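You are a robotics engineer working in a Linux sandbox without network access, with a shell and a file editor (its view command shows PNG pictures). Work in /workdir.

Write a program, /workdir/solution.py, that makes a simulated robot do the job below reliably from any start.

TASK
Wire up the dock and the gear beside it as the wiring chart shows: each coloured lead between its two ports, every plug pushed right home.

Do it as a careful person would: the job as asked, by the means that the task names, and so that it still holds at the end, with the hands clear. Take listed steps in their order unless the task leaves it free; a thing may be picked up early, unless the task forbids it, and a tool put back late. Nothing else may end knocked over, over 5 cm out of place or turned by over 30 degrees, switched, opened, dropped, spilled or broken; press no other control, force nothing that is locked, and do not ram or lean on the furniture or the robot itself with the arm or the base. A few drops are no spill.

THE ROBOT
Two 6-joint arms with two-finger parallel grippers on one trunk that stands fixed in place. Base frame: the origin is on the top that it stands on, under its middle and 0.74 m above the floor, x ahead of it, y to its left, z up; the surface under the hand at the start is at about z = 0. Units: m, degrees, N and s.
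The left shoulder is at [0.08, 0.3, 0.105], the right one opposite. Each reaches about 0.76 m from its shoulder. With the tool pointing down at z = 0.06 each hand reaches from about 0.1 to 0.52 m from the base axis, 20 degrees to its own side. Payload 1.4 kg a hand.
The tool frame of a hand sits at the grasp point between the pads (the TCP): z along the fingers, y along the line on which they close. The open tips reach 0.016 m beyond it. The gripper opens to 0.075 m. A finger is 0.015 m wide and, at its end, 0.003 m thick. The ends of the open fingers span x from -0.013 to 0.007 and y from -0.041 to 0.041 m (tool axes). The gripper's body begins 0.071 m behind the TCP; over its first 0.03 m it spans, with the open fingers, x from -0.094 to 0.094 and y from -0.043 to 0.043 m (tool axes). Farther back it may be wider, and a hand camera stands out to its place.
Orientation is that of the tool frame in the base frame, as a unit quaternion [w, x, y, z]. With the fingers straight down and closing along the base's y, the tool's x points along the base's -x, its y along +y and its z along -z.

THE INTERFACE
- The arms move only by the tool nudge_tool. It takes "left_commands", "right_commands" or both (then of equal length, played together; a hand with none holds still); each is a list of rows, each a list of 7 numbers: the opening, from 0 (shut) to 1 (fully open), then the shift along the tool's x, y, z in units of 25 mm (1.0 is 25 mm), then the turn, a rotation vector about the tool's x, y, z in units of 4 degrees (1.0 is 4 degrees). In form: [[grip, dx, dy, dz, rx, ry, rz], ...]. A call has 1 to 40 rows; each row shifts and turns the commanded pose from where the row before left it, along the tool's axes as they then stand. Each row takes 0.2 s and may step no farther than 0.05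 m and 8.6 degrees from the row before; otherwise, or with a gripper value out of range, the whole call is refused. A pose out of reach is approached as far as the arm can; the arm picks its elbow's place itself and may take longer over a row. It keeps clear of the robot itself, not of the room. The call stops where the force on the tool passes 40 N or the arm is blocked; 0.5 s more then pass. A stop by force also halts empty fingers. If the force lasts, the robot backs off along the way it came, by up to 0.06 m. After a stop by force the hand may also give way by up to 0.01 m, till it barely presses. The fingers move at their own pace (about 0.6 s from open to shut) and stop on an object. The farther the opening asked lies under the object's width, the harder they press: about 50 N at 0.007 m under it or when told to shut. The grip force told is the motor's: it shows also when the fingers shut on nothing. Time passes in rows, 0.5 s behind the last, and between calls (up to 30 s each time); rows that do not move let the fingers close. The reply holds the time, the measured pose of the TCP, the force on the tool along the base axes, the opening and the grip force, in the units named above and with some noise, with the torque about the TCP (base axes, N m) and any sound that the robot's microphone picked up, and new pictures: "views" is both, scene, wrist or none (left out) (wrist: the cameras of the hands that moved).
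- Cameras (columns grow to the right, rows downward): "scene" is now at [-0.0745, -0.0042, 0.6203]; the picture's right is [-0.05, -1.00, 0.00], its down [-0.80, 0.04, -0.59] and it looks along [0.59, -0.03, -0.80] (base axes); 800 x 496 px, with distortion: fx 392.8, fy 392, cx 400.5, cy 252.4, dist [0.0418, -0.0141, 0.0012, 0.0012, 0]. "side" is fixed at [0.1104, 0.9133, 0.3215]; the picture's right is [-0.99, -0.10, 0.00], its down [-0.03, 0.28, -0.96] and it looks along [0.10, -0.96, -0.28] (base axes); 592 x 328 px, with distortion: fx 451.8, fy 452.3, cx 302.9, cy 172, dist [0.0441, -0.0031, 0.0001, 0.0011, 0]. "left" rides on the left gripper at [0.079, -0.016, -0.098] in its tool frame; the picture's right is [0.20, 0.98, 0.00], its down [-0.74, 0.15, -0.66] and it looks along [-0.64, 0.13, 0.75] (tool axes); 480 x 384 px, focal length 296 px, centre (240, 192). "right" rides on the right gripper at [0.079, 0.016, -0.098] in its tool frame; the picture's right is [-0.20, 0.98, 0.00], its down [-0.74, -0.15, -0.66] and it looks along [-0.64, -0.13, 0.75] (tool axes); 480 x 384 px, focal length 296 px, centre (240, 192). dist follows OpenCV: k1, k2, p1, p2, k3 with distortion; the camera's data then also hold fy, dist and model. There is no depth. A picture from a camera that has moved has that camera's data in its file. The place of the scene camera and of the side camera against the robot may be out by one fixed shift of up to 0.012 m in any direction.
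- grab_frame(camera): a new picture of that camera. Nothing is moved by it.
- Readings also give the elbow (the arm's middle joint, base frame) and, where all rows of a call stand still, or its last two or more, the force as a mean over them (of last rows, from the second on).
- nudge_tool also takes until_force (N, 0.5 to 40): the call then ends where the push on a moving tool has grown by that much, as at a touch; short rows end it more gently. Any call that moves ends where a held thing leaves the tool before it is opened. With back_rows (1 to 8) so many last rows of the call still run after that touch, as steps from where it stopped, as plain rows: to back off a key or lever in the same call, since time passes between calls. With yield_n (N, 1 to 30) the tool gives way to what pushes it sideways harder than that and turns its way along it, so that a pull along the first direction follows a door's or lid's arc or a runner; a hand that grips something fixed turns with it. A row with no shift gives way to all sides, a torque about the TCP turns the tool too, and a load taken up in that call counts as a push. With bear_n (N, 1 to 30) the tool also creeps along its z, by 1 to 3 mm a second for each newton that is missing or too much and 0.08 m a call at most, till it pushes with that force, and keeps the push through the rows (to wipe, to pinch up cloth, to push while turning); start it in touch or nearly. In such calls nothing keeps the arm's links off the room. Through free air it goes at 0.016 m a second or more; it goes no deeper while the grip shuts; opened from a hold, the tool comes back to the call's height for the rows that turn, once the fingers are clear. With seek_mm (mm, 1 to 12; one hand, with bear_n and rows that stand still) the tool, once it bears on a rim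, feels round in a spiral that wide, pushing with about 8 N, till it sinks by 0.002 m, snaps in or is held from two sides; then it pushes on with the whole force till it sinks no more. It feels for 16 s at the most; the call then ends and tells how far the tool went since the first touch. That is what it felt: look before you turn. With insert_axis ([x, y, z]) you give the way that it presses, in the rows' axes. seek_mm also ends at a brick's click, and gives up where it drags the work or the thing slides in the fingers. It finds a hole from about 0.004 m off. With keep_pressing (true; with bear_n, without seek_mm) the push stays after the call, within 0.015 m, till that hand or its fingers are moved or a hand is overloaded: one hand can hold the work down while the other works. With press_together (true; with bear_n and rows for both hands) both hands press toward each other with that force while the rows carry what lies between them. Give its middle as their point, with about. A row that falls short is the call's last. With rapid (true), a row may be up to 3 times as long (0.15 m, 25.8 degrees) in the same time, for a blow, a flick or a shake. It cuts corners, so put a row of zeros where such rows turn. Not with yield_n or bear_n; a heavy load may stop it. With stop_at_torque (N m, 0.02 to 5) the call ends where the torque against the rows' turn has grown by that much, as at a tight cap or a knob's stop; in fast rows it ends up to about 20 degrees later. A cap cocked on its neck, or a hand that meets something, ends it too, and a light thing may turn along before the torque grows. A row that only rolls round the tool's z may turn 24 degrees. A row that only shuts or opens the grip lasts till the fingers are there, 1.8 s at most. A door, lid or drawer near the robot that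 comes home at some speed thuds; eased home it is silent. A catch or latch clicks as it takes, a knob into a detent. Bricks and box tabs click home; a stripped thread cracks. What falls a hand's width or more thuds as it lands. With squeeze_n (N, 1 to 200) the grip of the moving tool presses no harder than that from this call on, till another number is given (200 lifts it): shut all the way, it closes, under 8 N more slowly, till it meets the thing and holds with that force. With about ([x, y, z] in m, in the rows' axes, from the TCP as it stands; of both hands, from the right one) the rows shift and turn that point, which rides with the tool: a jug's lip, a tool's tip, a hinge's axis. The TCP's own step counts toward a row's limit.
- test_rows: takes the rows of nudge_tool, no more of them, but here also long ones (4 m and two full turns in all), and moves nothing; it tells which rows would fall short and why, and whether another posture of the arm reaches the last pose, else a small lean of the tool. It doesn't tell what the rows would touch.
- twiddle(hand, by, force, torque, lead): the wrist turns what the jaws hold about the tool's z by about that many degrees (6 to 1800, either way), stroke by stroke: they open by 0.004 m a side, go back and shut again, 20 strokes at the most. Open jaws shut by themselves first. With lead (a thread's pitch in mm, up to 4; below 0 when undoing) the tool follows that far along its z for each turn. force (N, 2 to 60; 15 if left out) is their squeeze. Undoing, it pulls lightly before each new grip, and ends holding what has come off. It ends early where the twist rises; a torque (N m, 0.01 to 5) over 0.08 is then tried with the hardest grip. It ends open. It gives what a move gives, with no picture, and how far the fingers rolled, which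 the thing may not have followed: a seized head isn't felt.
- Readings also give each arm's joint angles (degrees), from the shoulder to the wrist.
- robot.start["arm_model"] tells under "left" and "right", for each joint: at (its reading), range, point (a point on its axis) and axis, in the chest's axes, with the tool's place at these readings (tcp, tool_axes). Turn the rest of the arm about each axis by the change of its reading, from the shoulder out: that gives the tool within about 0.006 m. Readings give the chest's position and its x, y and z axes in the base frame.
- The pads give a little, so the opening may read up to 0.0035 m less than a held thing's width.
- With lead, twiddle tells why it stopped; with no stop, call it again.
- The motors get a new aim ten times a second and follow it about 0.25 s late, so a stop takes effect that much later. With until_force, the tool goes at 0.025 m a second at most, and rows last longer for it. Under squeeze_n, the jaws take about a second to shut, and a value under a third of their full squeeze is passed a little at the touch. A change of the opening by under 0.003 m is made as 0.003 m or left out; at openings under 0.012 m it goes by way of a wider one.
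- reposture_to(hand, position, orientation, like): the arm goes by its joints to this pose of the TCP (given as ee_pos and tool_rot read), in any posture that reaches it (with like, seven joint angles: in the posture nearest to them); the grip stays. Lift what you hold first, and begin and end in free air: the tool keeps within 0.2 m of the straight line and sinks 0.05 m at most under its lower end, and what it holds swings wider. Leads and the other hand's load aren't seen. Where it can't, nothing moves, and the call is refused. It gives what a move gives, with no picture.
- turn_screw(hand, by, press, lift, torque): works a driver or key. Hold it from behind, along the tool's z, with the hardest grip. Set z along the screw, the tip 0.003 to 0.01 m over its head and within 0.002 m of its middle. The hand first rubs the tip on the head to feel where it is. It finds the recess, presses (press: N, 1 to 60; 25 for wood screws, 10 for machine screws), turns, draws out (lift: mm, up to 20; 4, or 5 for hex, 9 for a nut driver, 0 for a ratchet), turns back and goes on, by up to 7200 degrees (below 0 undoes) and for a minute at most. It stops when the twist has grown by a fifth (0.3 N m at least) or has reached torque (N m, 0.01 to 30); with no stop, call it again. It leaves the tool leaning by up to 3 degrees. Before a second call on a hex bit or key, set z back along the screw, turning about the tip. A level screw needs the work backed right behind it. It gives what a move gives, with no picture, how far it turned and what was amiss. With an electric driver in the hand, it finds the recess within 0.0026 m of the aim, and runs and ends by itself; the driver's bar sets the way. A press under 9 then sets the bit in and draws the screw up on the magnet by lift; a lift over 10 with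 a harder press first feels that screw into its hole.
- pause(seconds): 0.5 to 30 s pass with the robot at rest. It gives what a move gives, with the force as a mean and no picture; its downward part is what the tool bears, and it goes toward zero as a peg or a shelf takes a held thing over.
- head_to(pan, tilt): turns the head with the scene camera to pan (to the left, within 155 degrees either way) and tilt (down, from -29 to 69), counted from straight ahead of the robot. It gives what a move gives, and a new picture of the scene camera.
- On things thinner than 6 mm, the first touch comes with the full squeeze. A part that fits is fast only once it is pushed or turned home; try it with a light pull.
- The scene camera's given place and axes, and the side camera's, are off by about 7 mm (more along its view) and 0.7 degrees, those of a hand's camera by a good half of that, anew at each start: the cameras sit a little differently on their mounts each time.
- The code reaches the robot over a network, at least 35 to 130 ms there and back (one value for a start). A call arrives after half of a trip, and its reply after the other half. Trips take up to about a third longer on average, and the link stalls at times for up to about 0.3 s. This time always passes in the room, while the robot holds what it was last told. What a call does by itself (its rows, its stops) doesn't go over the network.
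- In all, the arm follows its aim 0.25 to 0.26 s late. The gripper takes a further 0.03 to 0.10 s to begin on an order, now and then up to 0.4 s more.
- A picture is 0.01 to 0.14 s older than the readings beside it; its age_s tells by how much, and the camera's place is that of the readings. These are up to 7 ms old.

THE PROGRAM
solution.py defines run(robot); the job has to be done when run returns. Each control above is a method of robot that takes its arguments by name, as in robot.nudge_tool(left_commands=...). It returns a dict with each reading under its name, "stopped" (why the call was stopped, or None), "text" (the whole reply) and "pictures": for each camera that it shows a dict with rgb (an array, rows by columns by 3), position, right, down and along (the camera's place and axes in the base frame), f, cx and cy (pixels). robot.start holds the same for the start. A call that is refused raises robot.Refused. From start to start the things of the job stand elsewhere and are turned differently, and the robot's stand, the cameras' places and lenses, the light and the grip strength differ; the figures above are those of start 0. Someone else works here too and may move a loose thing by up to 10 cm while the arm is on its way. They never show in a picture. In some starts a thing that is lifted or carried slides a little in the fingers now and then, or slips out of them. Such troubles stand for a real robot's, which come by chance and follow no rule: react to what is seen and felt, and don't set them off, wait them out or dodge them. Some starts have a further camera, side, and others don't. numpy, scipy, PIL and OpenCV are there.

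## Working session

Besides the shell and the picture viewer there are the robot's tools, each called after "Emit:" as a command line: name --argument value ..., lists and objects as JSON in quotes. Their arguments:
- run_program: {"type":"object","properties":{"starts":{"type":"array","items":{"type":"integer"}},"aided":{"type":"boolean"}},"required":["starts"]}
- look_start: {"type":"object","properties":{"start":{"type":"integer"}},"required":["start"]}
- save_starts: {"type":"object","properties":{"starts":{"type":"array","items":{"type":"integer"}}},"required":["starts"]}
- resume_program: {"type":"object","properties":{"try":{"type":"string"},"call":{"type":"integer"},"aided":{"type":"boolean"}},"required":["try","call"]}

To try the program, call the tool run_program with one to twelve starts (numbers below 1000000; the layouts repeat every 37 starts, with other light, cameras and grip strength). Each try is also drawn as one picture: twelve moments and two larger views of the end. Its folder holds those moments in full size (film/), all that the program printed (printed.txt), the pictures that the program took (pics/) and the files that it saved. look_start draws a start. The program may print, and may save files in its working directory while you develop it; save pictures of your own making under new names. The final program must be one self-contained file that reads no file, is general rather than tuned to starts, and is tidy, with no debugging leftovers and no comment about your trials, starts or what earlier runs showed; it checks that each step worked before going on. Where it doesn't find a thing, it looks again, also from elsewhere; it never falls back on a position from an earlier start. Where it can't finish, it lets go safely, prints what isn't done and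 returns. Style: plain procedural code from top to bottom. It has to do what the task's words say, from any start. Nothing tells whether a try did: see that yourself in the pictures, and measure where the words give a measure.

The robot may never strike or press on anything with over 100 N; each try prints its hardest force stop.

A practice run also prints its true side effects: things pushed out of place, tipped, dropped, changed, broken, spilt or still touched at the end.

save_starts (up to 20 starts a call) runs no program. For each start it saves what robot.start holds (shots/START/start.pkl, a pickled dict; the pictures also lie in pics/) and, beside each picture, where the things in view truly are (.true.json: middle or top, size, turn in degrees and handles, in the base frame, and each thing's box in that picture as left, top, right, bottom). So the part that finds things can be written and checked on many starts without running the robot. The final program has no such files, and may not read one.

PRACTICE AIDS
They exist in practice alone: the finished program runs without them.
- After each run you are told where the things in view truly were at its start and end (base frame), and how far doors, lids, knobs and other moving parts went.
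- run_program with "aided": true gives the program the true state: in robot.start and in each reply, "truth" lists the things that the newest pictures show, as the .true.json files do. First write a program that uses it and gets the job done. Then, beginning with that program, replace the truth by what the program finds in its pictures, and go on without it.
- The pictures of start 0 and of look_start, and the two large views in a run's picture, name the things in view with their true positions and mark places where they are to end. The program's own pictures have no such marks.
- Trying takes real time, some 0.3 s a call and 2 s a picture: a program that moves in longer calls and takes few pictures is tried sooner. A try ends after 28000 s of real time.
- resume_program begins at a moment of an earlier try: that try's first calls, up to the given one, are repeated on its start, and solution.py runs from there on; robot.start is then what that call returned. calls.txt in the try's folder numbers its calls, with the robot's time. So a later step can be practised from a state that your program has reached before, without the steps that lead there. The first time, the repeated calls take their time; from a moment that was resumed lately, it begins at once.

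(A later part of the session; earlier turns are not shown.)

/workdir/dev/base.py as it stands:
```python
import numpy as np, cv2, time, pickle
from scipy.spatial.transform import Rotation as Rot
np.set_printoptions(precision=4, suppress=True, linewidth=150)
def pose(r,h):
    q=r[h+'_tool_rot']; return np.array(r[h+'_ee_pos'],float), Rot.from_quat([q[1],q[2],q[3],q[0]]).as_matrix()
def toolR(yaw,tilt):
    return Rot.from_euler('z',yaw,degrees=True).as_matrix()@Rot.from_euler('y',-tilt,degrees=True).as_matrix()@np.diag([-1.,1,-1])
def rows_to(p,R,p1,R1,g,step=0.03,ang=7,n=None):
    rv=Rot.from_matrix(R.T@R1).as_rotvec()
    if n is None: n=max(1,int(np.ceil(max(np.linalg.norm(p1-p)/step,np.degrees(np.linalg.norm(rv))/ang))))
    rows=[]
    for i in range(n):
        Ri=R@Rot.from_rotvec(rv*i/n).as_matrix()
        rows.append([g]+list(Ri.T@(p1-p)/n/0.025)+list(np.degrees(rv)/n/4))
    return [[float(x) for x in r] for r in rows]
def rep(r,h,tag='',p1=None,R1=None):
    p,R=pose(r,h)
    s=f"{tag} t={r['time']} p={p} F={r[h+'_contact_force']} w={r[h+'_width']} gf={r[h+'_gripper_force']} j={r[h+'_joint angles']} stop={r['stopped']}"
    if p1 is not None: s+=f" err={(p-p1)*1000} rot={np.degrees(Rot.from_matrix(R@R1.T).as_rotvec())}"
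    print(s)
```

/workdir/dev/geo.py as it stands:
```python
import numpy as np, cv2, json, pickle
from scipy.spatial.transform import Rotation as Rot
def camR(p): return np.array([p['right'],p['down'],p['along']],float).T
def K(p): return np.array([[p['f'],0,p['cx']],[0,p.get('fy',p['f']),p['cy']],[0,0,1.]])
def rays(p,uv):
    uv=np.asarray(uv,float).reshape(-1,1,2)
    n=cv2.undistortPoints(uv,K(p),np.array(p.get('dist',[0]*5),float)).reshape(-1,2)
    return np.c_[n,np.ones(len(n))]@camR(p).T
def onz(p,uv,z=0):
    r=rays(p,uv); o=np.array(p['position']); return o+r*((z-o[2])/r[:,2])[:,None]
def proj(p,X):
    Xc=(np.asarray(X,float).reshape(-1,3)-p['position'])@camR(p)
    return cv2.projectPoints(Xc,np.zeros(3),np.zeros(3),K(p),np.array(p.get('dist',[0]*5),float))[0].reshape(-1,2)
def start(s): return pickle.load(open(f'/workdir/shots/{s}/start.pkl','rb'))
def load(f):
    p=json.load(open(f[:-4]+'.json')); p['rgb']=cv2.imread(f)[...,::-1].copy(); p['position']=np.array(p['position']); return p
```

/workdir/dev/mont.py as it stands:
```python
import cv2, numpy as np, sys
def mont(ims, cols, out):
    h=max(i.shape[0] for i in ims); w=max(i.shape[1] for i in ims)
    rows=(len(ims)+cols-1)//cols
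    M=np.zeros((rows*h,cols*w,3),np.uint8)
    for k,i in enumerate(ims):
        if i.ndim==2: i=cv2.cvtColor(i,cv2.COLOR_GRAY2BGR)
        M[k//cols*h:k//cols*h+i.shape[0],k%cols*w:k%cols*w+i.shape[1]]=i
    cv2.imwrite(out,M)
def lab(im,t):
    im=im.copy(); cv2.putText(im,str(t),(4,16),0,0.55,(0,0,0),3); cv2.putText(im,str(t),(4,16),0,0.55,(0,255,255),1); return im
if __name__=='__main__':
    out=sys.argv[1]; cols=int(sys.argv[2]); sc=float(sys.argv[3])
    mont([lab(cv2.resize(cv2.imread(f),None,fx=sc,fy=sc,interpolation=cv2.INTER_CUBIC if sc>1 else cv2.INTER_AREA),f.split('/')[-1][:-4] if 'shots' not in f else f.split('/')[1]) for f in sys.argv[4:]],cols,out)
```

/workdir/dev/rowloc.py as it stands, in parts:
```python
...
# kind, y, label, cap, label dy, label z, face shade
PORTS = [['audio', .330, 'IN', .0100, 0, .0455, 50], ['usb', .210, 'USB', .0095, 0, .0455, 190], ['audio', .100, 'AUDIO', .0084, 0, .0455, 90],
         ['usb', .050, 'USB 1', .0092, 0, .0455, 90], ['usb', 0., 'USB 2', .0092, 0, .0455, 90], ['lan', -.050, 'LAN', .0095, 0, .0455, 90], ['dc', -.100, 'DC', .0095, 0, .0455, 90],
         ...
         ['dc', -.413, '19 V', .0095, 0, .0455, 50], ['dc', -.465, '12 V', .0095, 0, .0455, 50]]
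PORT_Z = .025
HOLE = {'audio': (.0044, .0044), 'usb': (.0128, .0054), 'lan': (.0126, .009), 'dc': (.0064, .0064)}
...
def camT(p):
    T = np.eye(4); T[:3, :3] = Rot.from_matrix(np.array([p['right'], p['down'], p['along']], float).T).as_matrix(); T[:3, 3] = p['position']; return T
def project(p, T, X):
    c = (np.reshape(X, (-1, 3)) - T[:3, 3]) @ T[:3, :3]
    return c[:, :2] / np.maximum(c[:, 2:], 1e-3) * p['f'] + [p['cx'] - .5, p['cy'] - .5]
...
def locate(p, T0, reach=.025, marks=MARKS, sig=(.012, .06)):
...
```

View /workdir/v/a.png

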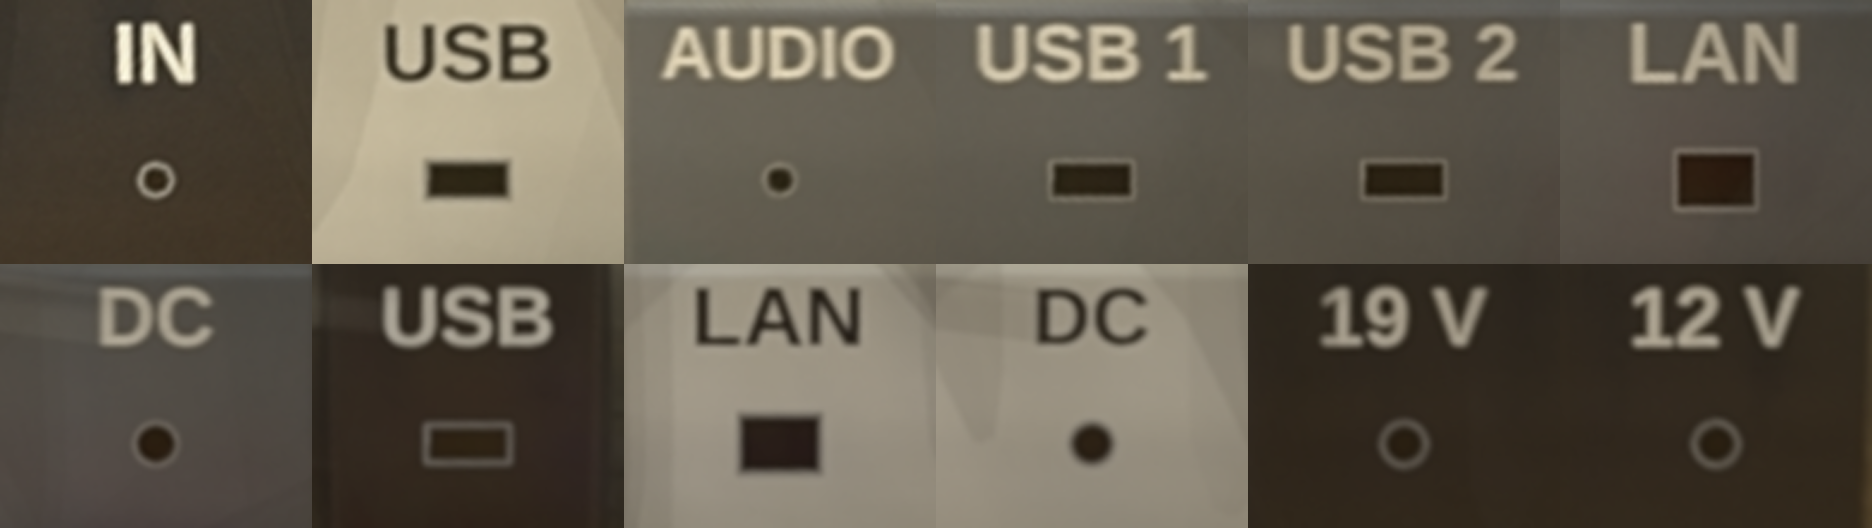

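```bash
cd /workdir/dev; python3 - <<'E'
import re
s=open('rowloc.py').read()
a=s.index("PORTS = [["); b=s.index("PORT_Z = ")
s=s[:a]+'''PORTS = [['audio', .330, 'IN', .0099, 0, .04615, 50], ['usb', .210, 'USB', .0094, .0001, .04615, 190], ['audio', .100, 'AUDIO', .00836, .0002, .04615, 90],
         ['usb', .050, 'USB 1', .0091, .0002, .04615, 90], ['usb', 0., 'USB 2', .0091, .0002, .04615, 90], ['lan', -.050, 'LAN', .0097, .0002, .04615, 90], ['dc', -.100, 'DC', .0094, .0002, .04615, 90],
         ['usb', -.1822, 'USB', .0094, .0001, .04615, 50], ['lan', -.2673, 'LAN', .0097, .0002, .04615, 190], ['dc', -.3233, 'DC', .0094, .0002, .04615, 190],
         ['dc', -.4115, '19 V', .0095, .0002, .04615, 50], ['dc', -.4635, '12 V', .0095, .0002, .04615, 50]]
'''+s[b:]
open('rowloc.py','w').write(s)
E
cat > kin.py <<'E'
import numpy as np
from scipy.spatial.transform import Rotation as Rot
def fk(m,q):
    T=np.eye(4); ax=[];pt=[]
    for a,p,d in zip(m['axis'],m['point'],np.radians(np.array(q)-m['at'])):
        ax.append(T[:3,:3]@a); pt.append(T[:3,:3]@p+T[:3,3]+[0,0,.105])
        R=Rot.from_rotvec(np.array(a)*d).as_matrix(); M=np.eye(4); M[:3,:3]=R; M[:3,3]=p-R@p; T=T@M
    M=np.eye(4); M[:3,3]=T[:3,:3]@m['tcp']+T[:3,3]+[0,0,0.105]; M[:3,:3]=T[:3,:3]@np.array(m['tool_axes']).T
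    J=np.array([np.r_[np.cross(a,M[:3,3]-p),a] for a,p in zip(ax,pt)]).T
    return M,J[:,[0,1,3,4,5,6]]
E
python3 - <<'E'
from geo import *
from base import pose
from rowloc import *
from kin import *
PORTS_,obs=pickle.load(open('ba.pkl','rb'))
ROW=np.eye(4); ROW[:3,3]=[0.47,0.117,0]
logs={d:pickle.load(open(f'../runs/{d}_start0/log.pkl','rb')) for d in ('004','005','006')}
for o in obs:
    p=o[0]; d=p['name'][:3]; h='left' if 'left' in p['name'] else 'right'
    rr=[r for r in logs[d] if h in r['pictures'] and np.allclose(r['pictures'][h]['position'],p['position'],atol=6e-5)]
    if not rr or len(o[3])<8: continue
    r=rr[0]; M,J=fk(logs[d][0]['arm_model'][h],r[h+'_joint angles']); P,R=pose(r,h); M[:3,3]=P; M[:3,:3]=R
    Tt=ROW@o[2]@np.linalg.inv(camT(p))@M
    e=np.r_[Tt[:3,3]-P,Rot.from_matrix(Tt[:3,:3]@R.T).as_rotvec()]
    if abs(r[h+'_contact_force'][2])<5: print(p['name'],len(o[3]),P.round(3),'dp',(e[:3]*1000).round(1),'drot',np.degrees(e[3:]).round(1),'dq',np.degrees(np.linalg.solve(J,e)).round(1))
E
```

```text
004s/003_left 10 [0.408 0.321 0.048] dp [-6.3  7.9 -7.3] drot [ 0.8  1.2 -3.7] dq [-1.1  0.3  1.2 -0.2 -0.7 -4.8]
004s/004_left 17 [0.41  0.196 0.052] dp [-2.7  9.8 -6.7] drot [ 1.5  0.2 -4.4] dq [-1.  -0.3  2.  -1.5 -0.6 -5.6]
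004s/006_left 14 [0.411 0.097 0.049] dp [-2.  12.  -6.7] drot [ 2.2 -0.  -4.3] dq [-0.7 -0.7  2.5 -1.6  0.2 -5.4]
004s/007_left 14 [0.419 0.099 0.05 ] dp [ 4.6  6.7 -5.2] drot [ 0.9 -2.1 -3.8] dq [-0.1 -1.1  2.7 -3.2  1.6 -3.9]
004s/008_left 11 [0.402 0.104 0.046] dp [ -6.2  12.6 -10. ] drot [ 3.1  2.  -3.6] dq [-0.7  0.3  1.4  0.5 -0.3 -4.7]
004/013_right 10 [ 0.396 -0.33   0.048] dp [-13.3   3.3  -3.7] drot [-2.   2.6  0.6] dq [ 1.5 -0.5  1.2  1.7  2.4  0.2]
004/014_right 18 [ 0.411 -0.177  0.051] dp [-2.5 -3.4 -6.2] drot [-2.6 -1.   1.4] dq [ 0.9 -0.5  2.1 -1.9  2.5 -1.4]
004/015_right 11 [ 0.413 -0.057  0.053] dp [-0.7 -3.3 -6.5] drot [-2.7 -1.9  1.4] dq [ 1.  -0.3  2.1 -2.   3.  -1.4]
004/016_right 15 [0.413 0.053 0.053] dp [ 1.9  1.9 -7.6] drot [-2.4 -2.5  1.1] dq [ 1.2  0.7  0.7 -1.6  3.3 -0.9]
005s/019_left 10 [0.445 0.306 0.04 ] dp [-3.9  5.8 -8.4] drot [ 1.8  1.1 -3.2] dq [-0.7  0.4  1.3 -1.2 -0.7 -4.2]
005s/021_left 8 [0.445 0.235 0.033] dp [-3.5  9.8 -7.1] drot [ 2.6  1.1 -3. ] dq [-0.7  0.1  1.6 -1.3  0.1 -4.5]
005s/022_left 14 [0.446 0.196 0.03 ] dp [-3.2  9.9 -7. ] drot [ 2.6  1.1 -3.3] dq [-0.7  0.   1.6 -1.3  0.  -4.8]
005s/026_left 13 [0.439 0.115 0.029] dp [-2.5  7.8 -5.5] drot [ 3.3  1.  -3.7] dq [ 0.1  0.2  1.3 -0.8  1.1 -4.6]
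005s/031_left 17 [0.421 0.053 0.041] dp [ 2.7 12.7 -2.9] drot [ 2.1  2.3 -3.2] dq [-1.  -0.7  2.6 -1.3  0.5 -4.9]
005s/032_left 21 [0.42  0.091 0.062] dp [-0.1  8.6 -3.6] drot [ 2.3  1.6 -3.2] dq [-0.3 -0.3  2.1 -1.1  0.9 -4. ]
005s/034_left 19 [0.424 0.136 0.086] dp [-1.4  7.7 -3.4] drot [ 2.1  1.7 -3.2] dq [-0.2 -0.5  2.2 -1.2  0.8 -4. ]
005s/035_left 16 [0.426 0.182 0.106] dp [-2.4  7.3 -3.3] drot [ 1.8  1.9 -3.3] dq [-0.2 -0.6  2.2 -1.1  0.5 -4.1]
005s/036_left 15 [0.427 0.227 0.131] dp [-3.2  6.5 -3.6] drot [ 1.5  2.  -3.2] dq [-0.2 -0.8  2.4 -1.2  0.3 -4.1]
005/085_right 9 [ 0.43  -0.328  0.042] dp [-4.   1.6 -7.4] drot [-2.1 -0.2 -0.1] dq [ 1.3 -0.5  2.5 -2.4  2.6  0.1]
005/087_right 11 [ 0.432 -0.249  0.044] dp [-3.2  0.4 -6.2] drot [-2.4 -0.5  0.2] dq [ 1.4 -0.1  1.8 -1.9  2.7 -0.4]
005/089_right 9 [ 0.432 -0.209  0.044] dp [-2.6  0.1 -6.3] drot [-2.5 -0.7  0.2] dq [ 1.4  0.1  1.7 -1.8  2.9 -0.4]
005/090_right 13 [ 0.433 -0.169  0.046] dp [-2.1 -0.5 -6.5] drot [-2.7 -1.1  0.2] dq [ 1.4  0.2  1.7 -1.9  3.1 -0.6]
005/092_right 10 [ 0.436 -0.088  0.045] dp [-1.2 -1.  -6.2] drot [-2.9 -1.4  0.2] dq [ 1.3  0.5  1.1 -1.4  3.3 -0.7]
005/094_right 11 [ 0.436 -0.048  0.045] dp [-0.8 -0.7 -6.5] drot [-2.9 -1.4  0.3] dq [ 1.2  0.7  0.8 -1.1  3.2 -0.8]
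005/095_right 10 [ 0.436 -0.008  0.045] dp [-0.2 -0.9 -7.1] drot [-3.  -1.8  0.2] dq [ 1.2  0.8  0.7 -1.1  3.5 -0.8]
005/096_right 14 [0.438 0.031 0.046] dp [ 0.7 -1.3 -7.3] drot [-3.  -1.8  0.2] dq [ 1.   1.   0.3 -0.7  3.4 -0.9]
005/097_right 13 [0.439 0.07  0.045] dp [ 1.1 -1.2 -7.7] drot [-3.1 -2.   0.3] dq [ 1.   1.1  0.2 -0.7  3.5 -1. ]
005/099_right 14 [0.437 0.112 0.048] dp [ 1.   0.4 -8.6] drot [-3.  -2.2  0.4] dq [ 1.   1.4 -0.3 -0.5  3.5 -1. ]
005/100_right 18 [0.433 0.118 0.074] dp [  1.   -3.  -18.7] drot [-3.6 -2.   0.3] dq [  0.9 -10.1  25.3 -13.9   3.7  -1. ]
005/101_right 19 [0.428 0.063 0.071] dp [4.2 4.9 1.3] drot [-1.8 -3.2  0.3] dq [ 1.2  1.  -1.2 -0.7  3.6 -0.6]
005/102_right 16 [0.425 0.014 0.069] dp [-0.7  0.  -8.4] drot [-3.2 -1.8  0.4] dq [ 1.3  0.9  0.7 -0.9  3.6 -0.6]
005/103_right 15 [ 0.425 -0.034  0.068] dp [-1.  -0.6 -7.5] drot [-3.1 -1.6  0.3] dq [ 1.3  0.7  0.9 -1.   3.5 -0.5]
005/105_right 11 [ 0.424 -0.084  0.071] dp [-1.5 -0.8 -7.2] drot [-3.  -1.6  0.3] dq [ 1.5  0.3  1.5 -1.6  3.5 -0.4]
005/106_right 12 [ 0.422 -0.134  0.068] dp [-1.9 -0.9 -6.7] drot [-2.9 -1.2  0.2] dq [ 1.4  0.2  1.5 -1.5  3.3 -0.4]
005/107_right 17 [ 0.422 -0.183  0.069] dp [-2.9 -0.3 -6.7] drot [-2.8 -1.   0.1] dq [ 1.6 -0.1  2.  -1.8  3.3 -0.2]
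005/108_right 13 [ 0.422 -0.234  0.071] dp [-3.3 -0.2 -6.6] drot [-2.6 -0.7  0.1] dq [ 1.5 -0.4  2.1 -1.9  3.  -0.2]
005/109_right 9 [ 0.421 -0.282  0.068] dp [-4.4  1.3 -6.8] drot [-2.5 -0.5 -0.3] dq [ 1.7 -0.8  2.6 -2.2  3.2  0.4]
005/111_right 9 [ 0.419 -0.333  0.068] dp [-4.3  1.2 -6.7] drot [-2.2  0.2 -0.2] dq [ 1.3 -0.6  2.1 -1.6  2.7  0.2]
006/037_right 11 [ 0.408 -0.33   0.04 ] dp [-3.9  1.4 -8. ] drot [-2.   0.2 -0.3] dq [ 1.4 -0.   2.  -2.   2.6 -0.1]
006/040_right 10 [ 0.409 -0.249  0.039] dp [-3.1 -0.3 -7.5] drot [-2.4 -0.5 -0.1] dq [ 1.4  0.2  1.9 -2.3  2.9 -0.5]
006/041_right 8 [ 0.414 -0.208  0.041] dp [-2.7 -0.2 -7. ] drot [-2.6 -0.7 -0.1] dq [ 1.5  0.5  1.6 -2.1  3.1 -0.5]
006/042_right 17 [ 0.414 -0.168  0.044] dp [-1.9 -1.3 -7.1] drot [-2.7 -1.2 -0.1] dq [ 1.4  0.5  1.7 -2.4  3.2 -0.8]
006/044_right 10 [ 0.412 -0.128  0.044] dp [-0.9 -1.1 -7.2] drot [-2.8 -1.5 -0.2] dq [ 1.5  0.8  1.4 -2.3  3.5 -0.8]
006/045_right 10 [ 0.413 -0.088  0.046] dp [-0.8 -1.7 -6.9] drot [-2.9 -1.5 -0. ] dq [ 1.3  0.9  1.2 -1.8  3.4 -0.9]
006/046_right 14 [ 0.414 -0.048  0.044] dp [-0.5 -1.6 -7. ] drot [-2.9 -1.7  0. ] dq [ 1.2  1.   0.9 -1.6  3.4 -1. ]
006/047_right 13 [ 0.416 -0.006  0.043] dp [ 0.3 -1.7 -7.3] drot [-3.  -1.7  0. ] dq [ 1.1  1.2  0.6 -1.2  3.4 -1. ]
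006/049_right 15 [0.415 0.032 0.046] dp [ 0.7 -1.4 -7.6] drot [-3.  -1.9  0. ] dq [ 1.   1.3  0.4 -1.   3.4 -1.1]
006/050_right 14 [0.416 0.073 0.047] dp [ 0.9 -1.3 -8.3] drot [-3.1 -2.   0.1] dq [ 0.9  1.3  0.2 -0.9  3.4 -1.2]
```

```bash
cd /workdir; cat > dev/exp.py <<'E'
S={}
def T_of(p,R):
    T=np.eye(4); T[:3,:3]=R; T[:3,3]=p; return T
def init(robot):
    S.update(robot=robot,r=robot.start,log=[robot.start],cmd={h:pose(robot.start,h) for h in ('left','right')},D={h:np.eye(4) for h in ('left','right')},ROW=T_of([.47,.117,0],np.eye(3)))
def call(h,rows,views='none',**kw):
    r=S['robot'].nudge_tool(**{h+'_commands':rows,'views':views},**kw); S['r']=r; S['log'].append(r)
    if r['stopped'] or 'out of reach' in r['text']: S['cmd'][h]=pose(r,h)
    for l in r['text'].split('\n'):
        k=l.split(':')[0]
        if not (k.startswith(('left_','right_','chest','head','time','picture')) or 'joints allow' in k): print('   >>',l[:400])
    return r
def go(h,p1,R1,g=1,views='none',hold=2,n=None,step=.03,**kw):
    "p1,R1: true pose in the row frame"
    T=np.linalg.inv(S['D'][h])@S['ROW']@T_of(p1,R1)
    rows=rows_to(*S['cmd'][h],T[:3,3],T[:3,:3],g,n=n,step=step)+[[g,0,0,0,0,0,0]]*hold
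    S['cmd'][h]=(T[:3,3],T[:3,:3])
    return call(h,rows,views,**kw)
def true(h,r=None):
    return np.linalg.inv(S['ROW'])@S['D'][h]@T_of(*pose(r or S['r'],h))
def see(h):
    p=S['r']['pictures'][h]; T0=np.linalg.inv(S['ROW'])@S['D'][h]@camT(p)
    o=locate(p,T0)
    if o is None or len(o[1])<4: print('no fix'); return 0
    S['D'][h]=S['ROW']@o[0]@np.linalg.inv(camT(p)); return len(o[1])
def show(h,tag=''):
    T=true(h); r=S['r']; R=T[:3,:3]
    print(tag,'t',r['time'],'p',(T[:3,3]*1000).round(1),'tilt %.1f roll %.1f yaw %.1f'%tuple(np.degrees([np.arcsin(-R[2,0]),np.arcsin(R[2,1]),np.arctan2(-R[0,1],R[1,1])])),'F',r[h+'_contact_force'],'w',r[h+'_width'],r[h+'_gripper_force'])
def done():
    for r in S['log']:
        for p in r['pictures'].values(): p.pop('rgb',None)
    pickle.dump(S['log'],open('log.pkl','wb'))
E
cat dev/base.py dev/rowloc.py dev/exp.py > solution.py; cat >> solution.py <<'E'
def run(robot):
    init(robot); h='left'
    go(h,[-.14,.2,.12],toolR(0,10))
    for y,name in ((.33,'speaker'),(.21,'label'),(.025,'dock')):
        for tilt in (0,20,30,40,48):
            go(h,[-.13,y-.03,.08],toolR(0,20),views='wrist'); n=see(h)
            go(h,[-.125+tilt*.001,y,.035],toolR(0,tilt),g=.16)
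            go(h,[0,y,.035],toolR(0,tilt),g=.16,step=.004,hold=0,until_force=14,views='wrist'); show(h,f'{name} {tilt} {n}')
            T=true(h); go(h,T[:3,3]-[.04,0,0],T[:3,:3],g=.16)
    for tilt in (0,30,45,52,60):
        go(h,[-.13,.1,.08],toolR(0,20),views='wrist'); n=see(h)
        go(h,[-.14,.08,.06],toolR(0,tilt),g=.16)
        go(h,[-.14,.08,0],toolR(0,tilt),g=.16,step=.003,hold=0,until_force=10,views='wrist'); show(h,f'table {tilt} {n}')
        T=true(h); go(h,T[:3,3]+[0,0,.03],T[:3,:3],g=.16)
    done()
E
```

```text
(no output)
```

Emit:
run_program --starts '[0]'

```text
start 0: the program ran to its end; ended at 188 s after 81 calls; force stops 0; side effects: none; picture: runs/007_start0/film.png
truly, at the start (base frame, m): green lead middle [0.418, 0.267, 0.003]; green plug middle [0.342, 0.387, 0.006], turned 33.0 degrees; green plug middle [0.39, 0.409, 0.006], turned 33.0 degrees; blue lead middle [0.259, 0.239, 0.003]; blue plug middle [0.212, 0.378, 0.006], turned 9.0 degrees; blue plug middle [0.265, 0.378, 0.006], turned 9.0 degrees; red lead middle [0.388, -0.039, 0.003]; red plug middle [0.404, 0.066, 0.006], turned 24.0 degrees; red plug middle [0.455, 0.08, 0.006], turned 24.0 degrees; yellow lead middle [0.232, -0.033, 0.003]; yellow plug middle [0.203, 0.113, 0.007], turned 1.0 degrees; yellow plug middle [0.255, 0.106, 0.007], turned 1.0 degrees; black lead middle [0.309, -0.342, 0.004]; black plug middle [0.233, -0.213, 0.007], turned 18.0 degrees; black plug middle [0.288, -0.207, 0.007], turned 24.0 degrees; purple lead middle [0.337, -0.264, 0.003]
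truly, at the end (base frame, m): green lead middle [0.416, 0.265, 0.003]; green plug middle [0.342, 0.387, 0.006], turned 33.0 degrees; green plug middle [0.401, 0.413, 0.006], turned 19.0 degrees; blue lead middle [0.259, 0.239, 0.003]; blue plug middle [0.212, 0.378, 0.006], turned 9.0 degrees; blue plug middle [0.265, 0.378, 0.006], turned 9.0 degrees; red lead middle [0.388, -0.039, 0.003]; red plug middle [0.404, 0.066, 0.006], turned 24.0 degrees; red plug middle [0.455, 0.08, 0.006], turned 24.0 degrees; yellow lead middle [0.232, -0.033, 0.003]; yellow plug middle [0.203, 0.113, 0.007], turned 1.0 degrees; yellow plug middle [0.255, 0.106, 0.007], turned 1.0 degrees; black lead middle [0.309, -0.342, 0.004]; black plug middle [0.233, -0.213, 0.007], turned 18.0 degrees; black plug middle [0.288, -0.207, 0.007], turned 24.0 degrees; purple lead middle [0.337, -0.264, 0.003]
ilt -5.2 roll 0.9 yaw 0.4 F [-15.6, -0.3, 0.1] w 0.0115 0.1
   >> stopped in row 27 (left hand): the force on the tool changed by as much as was asked; the commanded pose now lies on the row's line, as far along as the tool got
dock 20 16 t 111.2 p [-25.9  24.6  39.1] tilt 17.4 roll 0.1 yaw -0.4 F [6.5, -2.6, 1.8] w 0.0122 0.1
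   >> stopped in row 22 (left hand): the force on the tool changed by as much as was asked; the commanded pose now lies on the row's line, as far along as the tool got
dock 30 15 t 121.0 p [-23.4  26.4  34. ] tilt 29.0 roll 0.3 yaw -0.2 F [5.2, -2.6, 1.0] w 0.0122 0.0
   >> stopped in row 20 (left hand): the force on the tool changed by as much as was asked; the commanded pose now lies on the row's line, as far along as the tool got
dock 40 14 t 130.5 p [-18.6  24.5  34.7] tilt 40.1 roll 0.1 yaw 0.1 F [5.0, -2.8, -1.0] w 0.0122 0.0
   >> stopped in row 18 (left hand): the force on the tool changed by as much as was asked; the commanded pose now lies on the row's line, as far along as the tool got
dock 48 15 t 139.7 p [-17.7  26.2  35.7] tilt 48.6 roll 0.4 yaw 0.3 F [2.8, -1.6, 0.3] w 0.0115 0.0
   >> stopped in row 20 (left hand): the force on the tool changed by as much as was asked; the commanded pose now lies on the row's line, as far along as the tool got
table 0 14 t 149.7 p [-139.9   80.2    5. ] tilt 1.0 roll -0.2 yaw -0.4 F [-0.5, 0.9, 2.9] w 0.0119 0.3
   >> stopped in row 20 (left hand): the force on the tool changed by as much as was asked; the commanded pose now lies on the row's line, as far along as the tool got
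table 30 14 t 158.8 p [-142.8   79.7   10.8] tilt 29.1 roll -0.1 yaw -0.7 F [-3.8, 1.9, 3.6] w 0.0115 0.0
   >> stopped in row 19 (left hand): the force on the tool changed by as much as was asked; the commanded pose now lies on the row's line, as far along as the tool got
table 45 16 t 167.9 p [-142.6   83.1   11.8] tilt 44.4 roll 0.9 yaw -0.2 F [-3.2, 0.3, 2.2] w 0.0119 0.0
   >> stopped in row 18 (left hand): the force on the tool changed by as much as was asked; the commanded pose now lies on the row's line, as far along as the tool got
table 52 15 t 177.5 p [-142.6   82.    11.7] tilt 51.0 roll 0.5 yaw -0.7 F [0.0, -3.8, 4.1] w 0.0119 0.0
   >> stopped in row 13 (left hand): the force on the tool changed by as much as was asked; the commanded pose now lies on the row's line, as far along as the tool got
table 60 16 t 186.5 p [-141.2   75.9   25.9] tilt 59.5 roll -0.8 yaw -0.8 F [1.4, 0.3, 8.6] w 0.0115 0.1
```

```bash
cd /workdir; grep -v ">>" runs/007_start0/printed.txt | head -12 | cut -c1-130; grep -c ">>" runs/007_start0/printed.txt; grep ">>" runs/007_start0/printed.txt | cut -c1-20,35-120 | sort | uniq -c | sort -rn | head -3
```

```text
no fix
speaker 0 0 t 8.6 p [-105.9  325.6   42.4] tilt -6.3 roll -1.0 yaw 1.2 F [4.7, 3.5, 1.1] w 0.0115 0.1
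no fix
speaker 20 0 t 16.2 p [-75.4 327.8  34.9] tilt 18.9 roll -0.5 yaw 0.6 F [5.2, 3.0, 0.4] w 0.0115 0.0
no fix
speaker 30 0 t 23.8 p [-60.1 328.2  34.5] tilt 29.4 roll -0.3 yaw -0.6 F [6.1, 2.9, 0.2] w 0.0122 0.0
no fix
speaker 40 0 t 32.0 p [-37.7 330.8  38. ] tilt 41.1 roll 0.3 yaw -0.6 F [0.4, 0.1, 4.0] w 0.0115 0.0
no fix
speaker 48 0 t 41.1 p [-26.9 330.1  35. ] tilt 47.6 roll -0.0 yaw 0.1 F [3.1, 1.9, 1.3] w 0.0115 0.1
label 0 10 t 50.1 p [-102.2  210.9   42.4] tilt -6.4 roll 0.5 yaw 0.4 F [5.4, 0.3, 0.9] w 0.0119 0.0
label 20 10 t 59.5 p [-43.3 210.3  37.5] tilt 18.6 roll 0.3 yaw 0.4 F [5.0, -0.5, 0.1] w 0.0115 0.1
19
     19    >> stopped in row): the force on the tool changed by as much as was asked; the commanded pose now lies 
```

```bash
cd /workdir; grep -v ">>" runs/007_start0/printed.txt | sed -n 13,17p | cut -c1-130; ls runs/007_start0/pics | grep left.png | tr '\n' ' '; python3 - <<'E'
import sys; sys.path.insert(0,'dev')
import glob,cv2
from mont import *
fs=sorted(glob.glob('runs/007_start0/pics/*left.png'))
mont([lab(cv2.imread(fs[i])[::-1,::-1],fs[i][-12:]) for i in (1,8,10,18,28,32,36,38)],4,'v/a.png')
E
```

```text
label 30 12 t 68.9 p [-32.1 210.   34.7] tilt 29.2 roll 0.0 yaw 0.1 F [6.1, 0.0, 0.2] w 0.0119 0.1
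label 40 11 t 78.1 p [-20.5 210.6  34.4] tilt 40.6 roll 0.0 yaw -0.0 F [5.0, 0.3, -0.1] w 0.0115 0.1
label 48 14 t 87.2 p [-20.3 209.5  33.1] tilt 47.4 roll -0.2 yaw 0.5 F [5.1, 0.8, -0.1] w 0.0122 0.1
dock 0 15 t 100.0 p [-28.9  25.5  46.5] tilt -5.2 roll 0.9 yaw 0.4 F [-15.6, -0.3, 0.1] w 0.0115 0.1
dock 20 16 t 111.2 p [-25.9  24.6  39.1] tilt 17.4 roll 0.1 yaw -0.4 F [6.5, -2.6, 1.8] w 0.0122 0.1
000_left.png 002_left.png 005_left.png 007_left.png 010_left.png 013_left.png 015_left.png 018_left.png 020_left.png 023_left.png 026_left.png 029_left.png 031_left.png 034_left.png 036_left.png 039_left.png 041_left.png 044_left.png 046_left.png 049_left.png 051_left.png 054_left.png 057_left.png 060_left.png 062_left.png 065_left.png 067_left.png 070_left.png 072_left.png 075_left.png 077_left.png 080_left.png 082_left.png 085_left.png 087_left.png 090_left.png 092_left.png 095_left.png 097_left.png 100_left.png 102_left.png 
```

View /workdir/v/a.png

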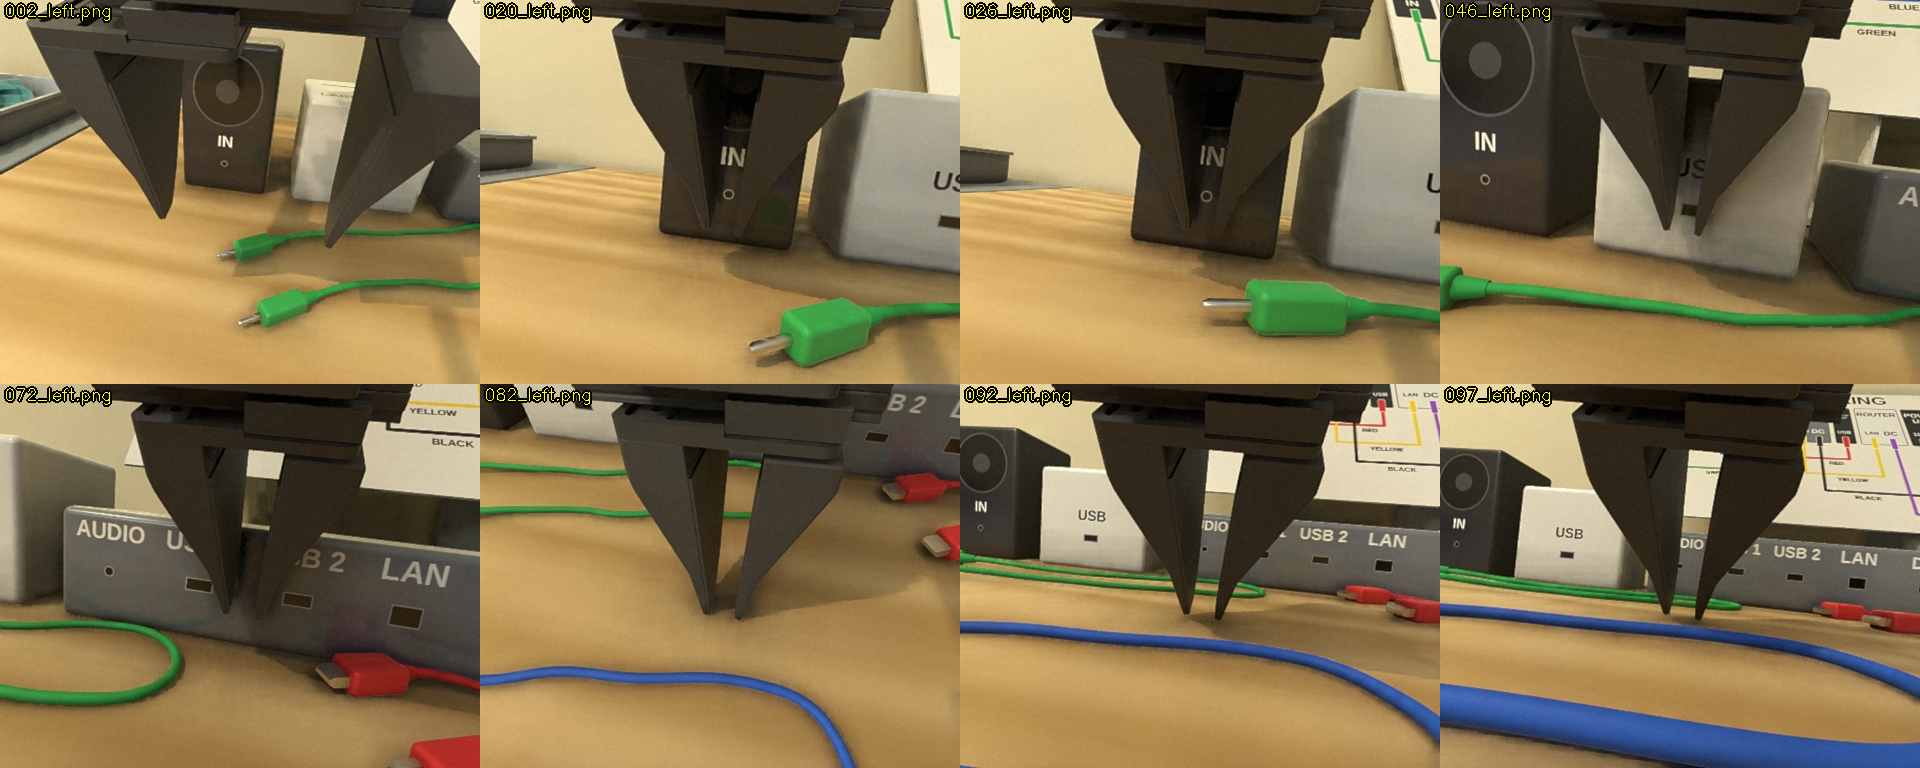

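```bash
cd /workdir/dev; python3 - <<'E'
from geo import *
import collections
from mont import *
D=collections.defaultdict(list); ims=[]
for s in range(37):
    st=start(s)
    for cam in ('scene','left','right'):
        p=st['pictures'][cam]; im=p['rgb'].astype(float)
        hsv=cv2.cvtColor(p['rgb'],cv2.COLOR_RGB2HSV_FULL).astype(float)
        m=(hsv[...,0]>12)&(hsv[...,0]<34)&(hsv[...,1]>95)&(hsv[...,2]>70)
        tab=np.median(im[m],0); D['table'].append(tab)
        for t in json.load(open(f'../shots/{s}/pics/000_{cam}.true.json'))['things']:
            if 'plug' not in t['name']: continue
            b=t['box']
            if min(b[:2])<2 or b[2]>im.shape[1]-2 or b[3]>im.shape[0]-2: continue
            if cam=='scene' and t['name'][:3] in('yel','bla') and len(D[t['name']])%4==0 or cam!='scene' and s%3==0:
                u,v=(b[0]+b[2])//2,(b[1]+b[3])//2; w=24 if cam=='scene' else 48
                ims.append(cv2.resize(cv2.getRectSubPix(p['rgb'][...,::-1].copy(),(2*w,2*w),(u,v)),(96,96),interpolation=cv2.INTER_CUBIC))
            D[t['name']].append(np.r_[im[(b[1]+b[3])//2,(b[0]+b[2])//2],tab])
T=np.array(D.pop('table')); print('table',np.percentile(T,[2,50,98],axis=0).round(), np.percentile(np.log(T[:,[0,2]]/T[:,[1]]),[0,50,100],axis=0).round(2))
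for k,v in D.items():
    v=np.array(v)+4; lc=np.log(v[:,[0,2]]/v[:,[1]])-np.log(v[:,[3,5]]/v[:,[4]])
    print(k,len(v),np.median(v[:,:3],0),'dlogR/G',np.percentile(lc[:,0],[10,25,50,75,90]).round(2),'dlogB/G',np.percentile(lc[:,1],[10,25,50,75,90]).round(2),'V',np.percentile(v[:,:3].max(1)/v[:,3],[10,50,90]).round(2))
mont(ims,16,'../v/a.png')
E
```

```text
Traceback (most recent call last):
  File "<stdin>", line 14, in <module>
KeyError: 'box'
```

View /workdir/v/a.png

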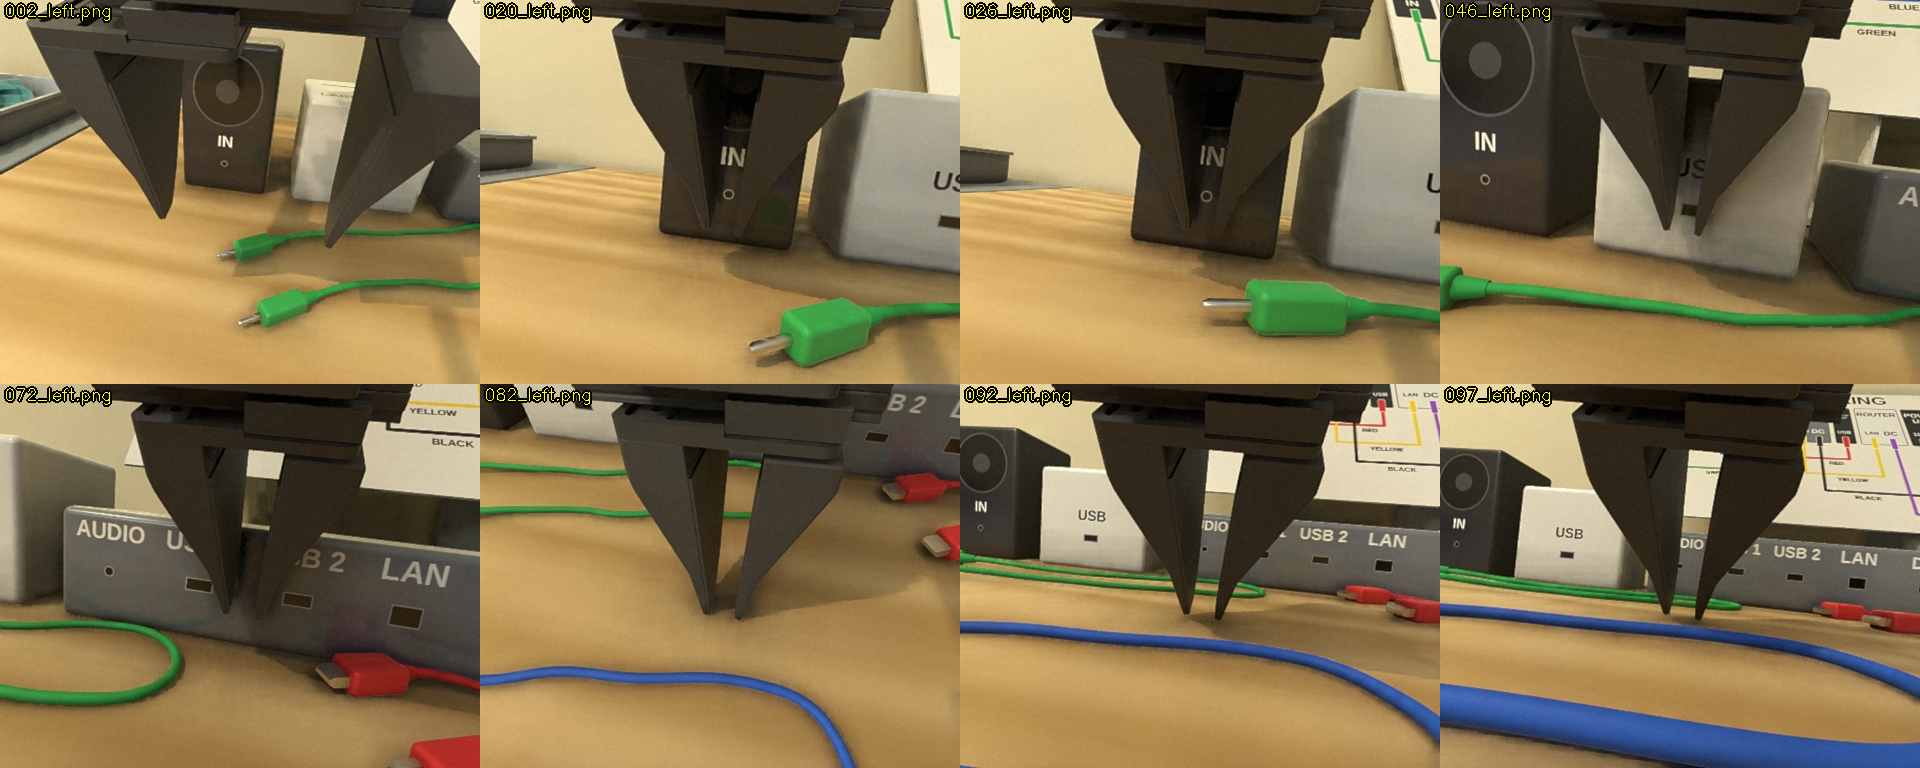

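```bash
cd /workdir/dev; rm -f ../v/*.png; python3 - <<'E'
from geo import *
import collections
from mont import *
D=collections.defaultdict(list); ims=[]
for s in range(37):
    st=start(s)
    for cam in ('scene','left','right'):
        p=st['pictures'][cam]; im=p['rgb'].astype(float)
        hsv=cv2.cvtColor(p['rgb'],cv2.COLOR_RGB2HSV_FULL).astype(float)
        m=(hsv[...,0]>12)&(hsv[...,0]<34)&(hsv[...,1]>95)&(hsv[...,2]>70)
        tab=np.median(im[m],0); D['table'].append(tab)
        for t in json.load(open(f'../shots/{s}/pics/000_{cam}.true.json'))['things']:
            if 'plug' not in t['name'] or 'box' not in t: continue
            b=t['box']
            if min(b[:2])<2 or b[2]>im.shape[1]-2 or b[3]>im.shape[0]-2: continue
            if cam=='scene' and t['name'][:3] in('yel','bla') and len(D[t['name']])%3==0 or cam!='scene' and s%3==0:
                u,v=(b[0]+b[2])//2,(b[1]+b[3])//2; w=24 if cam=='scene' else 48
                ims.append(cv2.resize(cv2.getRectSubPix(p['rgb'][...,::-1].copy(),(2*w,2*w),(u,v)),(96,96),interpolation=cv2.INTER_CUBIC))
            D[t['name']].append(np.r_[im[(b[1]+b[3])//2,(b[0]+b[2])//2],tab])
T=np.array(D.pop('table')); print('table',np.percentile(T,[2,50,98],axis=0).round().tolist(), np.percentile(np.log(T[:,[0,2]]/T[:,[1]]),[0,50,100],axis=0).round(2).tolist())
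for k,v in D.items():
    v=np.array(v)+4; lc=np.log(v[:,[0,2]]/v[:,[1]])-np.log(v[:,[3,5]]/v[:,[4]])
    print(k,len(v),np.median(v[:,:3],0),'dlogR/G',np.percentile(lc[:,0],[10,25,50,75,90]).round(2),'dlogB/G',np.percentile(lc[:,1],[10,25,50,75,90]).round(2),'V',np.percentile(v[:,:3].max(1)/v[:,3],[10,50,90]).round(2))
mont(ims,14,'../v/a.png')
E
```

```text
table [[124.0, 100.0, 63.0], [171.0, 135.0, 82.0], [216.0, 178.0, 106.0]] [[0.14, -0.62], [0.22, -0.51], [0.32, -0.4]]
green plug 106 [ 65. 149.  72.] dlogR/G [-1.19 -1.11 -1.06 -0.99 -0.93] dlogB/G [-0.33 -0.28 -0.25 -0.2  -0.16] V [0.69 0.86 1.05]
blue plug 72 [ 60.5  92.  162. ] dlogR/G [-0.69 -0.65 -0.62 -0.57 -0.52] dlogB/G [0.94 0.98 1.   1.05 1.07] V [0.76 1.01 1.37]
red plug 84 [167.5  46.   41. ] dlogR/G [0.96 1.02 1.06 1.11 1.19] dlogB/G [0.28 0.31 0.33 0.37 0.39] V [0.9  1.07 1.25]
yellow plug 74 [199.  165.5  27. ] dlogR/G [-0.06 -0.04 -0.03  0.    0.03] dlogB/G [-1.63 -1.48 -1.27 -1.13 -0.95] V [1.1  1.28 1.49]
black plug 72 [47.5 46.  41. ] dlogR/G [-0.18 -0.16 -0.13 -0.1  -0.07] dlogB/G [0.27 0.3  0.33 0.36 0.39] V [0.28 0.3  0.4 ]
purple plug 12 [108.   60.  124.5] dlogR/G [0.32 0.35 0.35 0.38 0.41] dlogB/G [1.16 1.17 1.2  1.22 1.22] V [0.75 0.84 0.97]
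```

View /workdir/v/a.png

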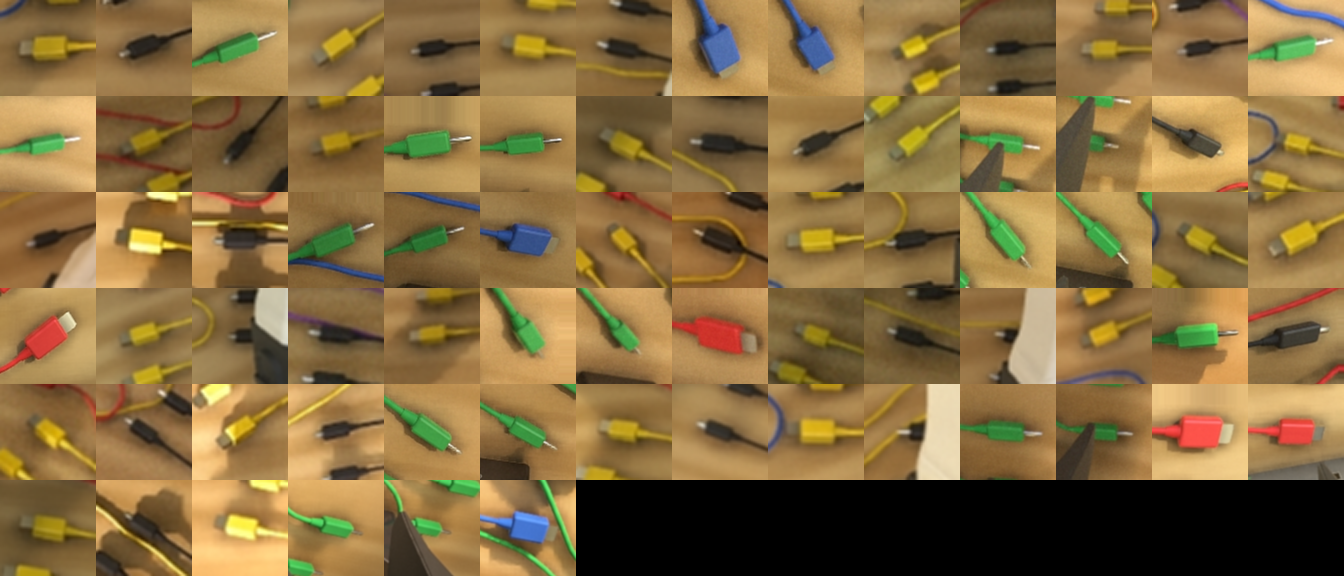

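```bash
cd /workdir/dev; rm -f ../v/*.png; python3 - <<'E'
from geo import *
from rowloc import *
from mont import *
ROW=np.eye(4); ROW[:3,3]=[0.47,0.117,0]
ims=[]
def crop(f,c,yaw,z,T=None):
    p=load(f)
    if T is None:
        o=locate(p,np.linalg.inv(ROW)@camT(p)); T=ROW@o[0]
    a=np.arange(-0.035,0.035,0.00016); b=np.arange(0.022,-0.022,-0.00016)
    B,A=np.meshgrid(b,a,indexing='ij'); d=np.array([np.cos(np.radians(yaw)),np.sin(np.radians(yaw))])
    X=np.c_[c[0]+A.ravel()*d[0]-B.ravel()*d[1],c[1]+A.ravel()*d[1]+B.ravel()*d[0],z+0*A.ravel()]
    uv=project(p,T,X).reshape(len(b),len(a),2).astype(np.float32)
    im=cv2.remap(p['rgb'][...,::-1],uv[...,0],uv[...,1],cv2.INTER_CUBIC)
    for x in np.arange(-0.03,0.031,0.005):
        for y in (-0.015,-0.01,-0.005,0,0.005,0.01,.015): cv2.circle(im,(int((x+0.035)/0.00016),int((0.022-y)/0.00016)),2 if abs(x)<1e-6 else 1,(255,255,0),-1)
    ims.append(im)
crop('../runs/004_start0/pics/007_left.png',(0.404,0.066),114,0.006)
crop('../runs/004_start0/pics/016_right.png',(0.404,0.066),114,0.006)
crop('../runs/004_start0/pics/003_left.png',(0.39,0.409),123,0.006)
crop('../runs/004_start0/pics/009_left.png',(0.342,0.387),123,0.006)
crop('../runs/004_start0/pics/015_right.png',(0.415,-0.143),112,0.0065)
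crop('../runs/004_start0/pics/014_right.png',(0.415,-0.143),112,0.0065)
p=load('../runs/004_start0/pics/018_right.png'); T=camT(p); T[:3,3]+=[0,0,-0.004]
crop('../runs/004_start0/pics/018_right.png',(0.203,0.113),91,0.007,T)
crop('../runs/004_start0/pics/018_right.png',(0.255,0.106),91,0.007,T)
mont(ims,4,'../v/a.png')
E
```

```text
(no output)
```

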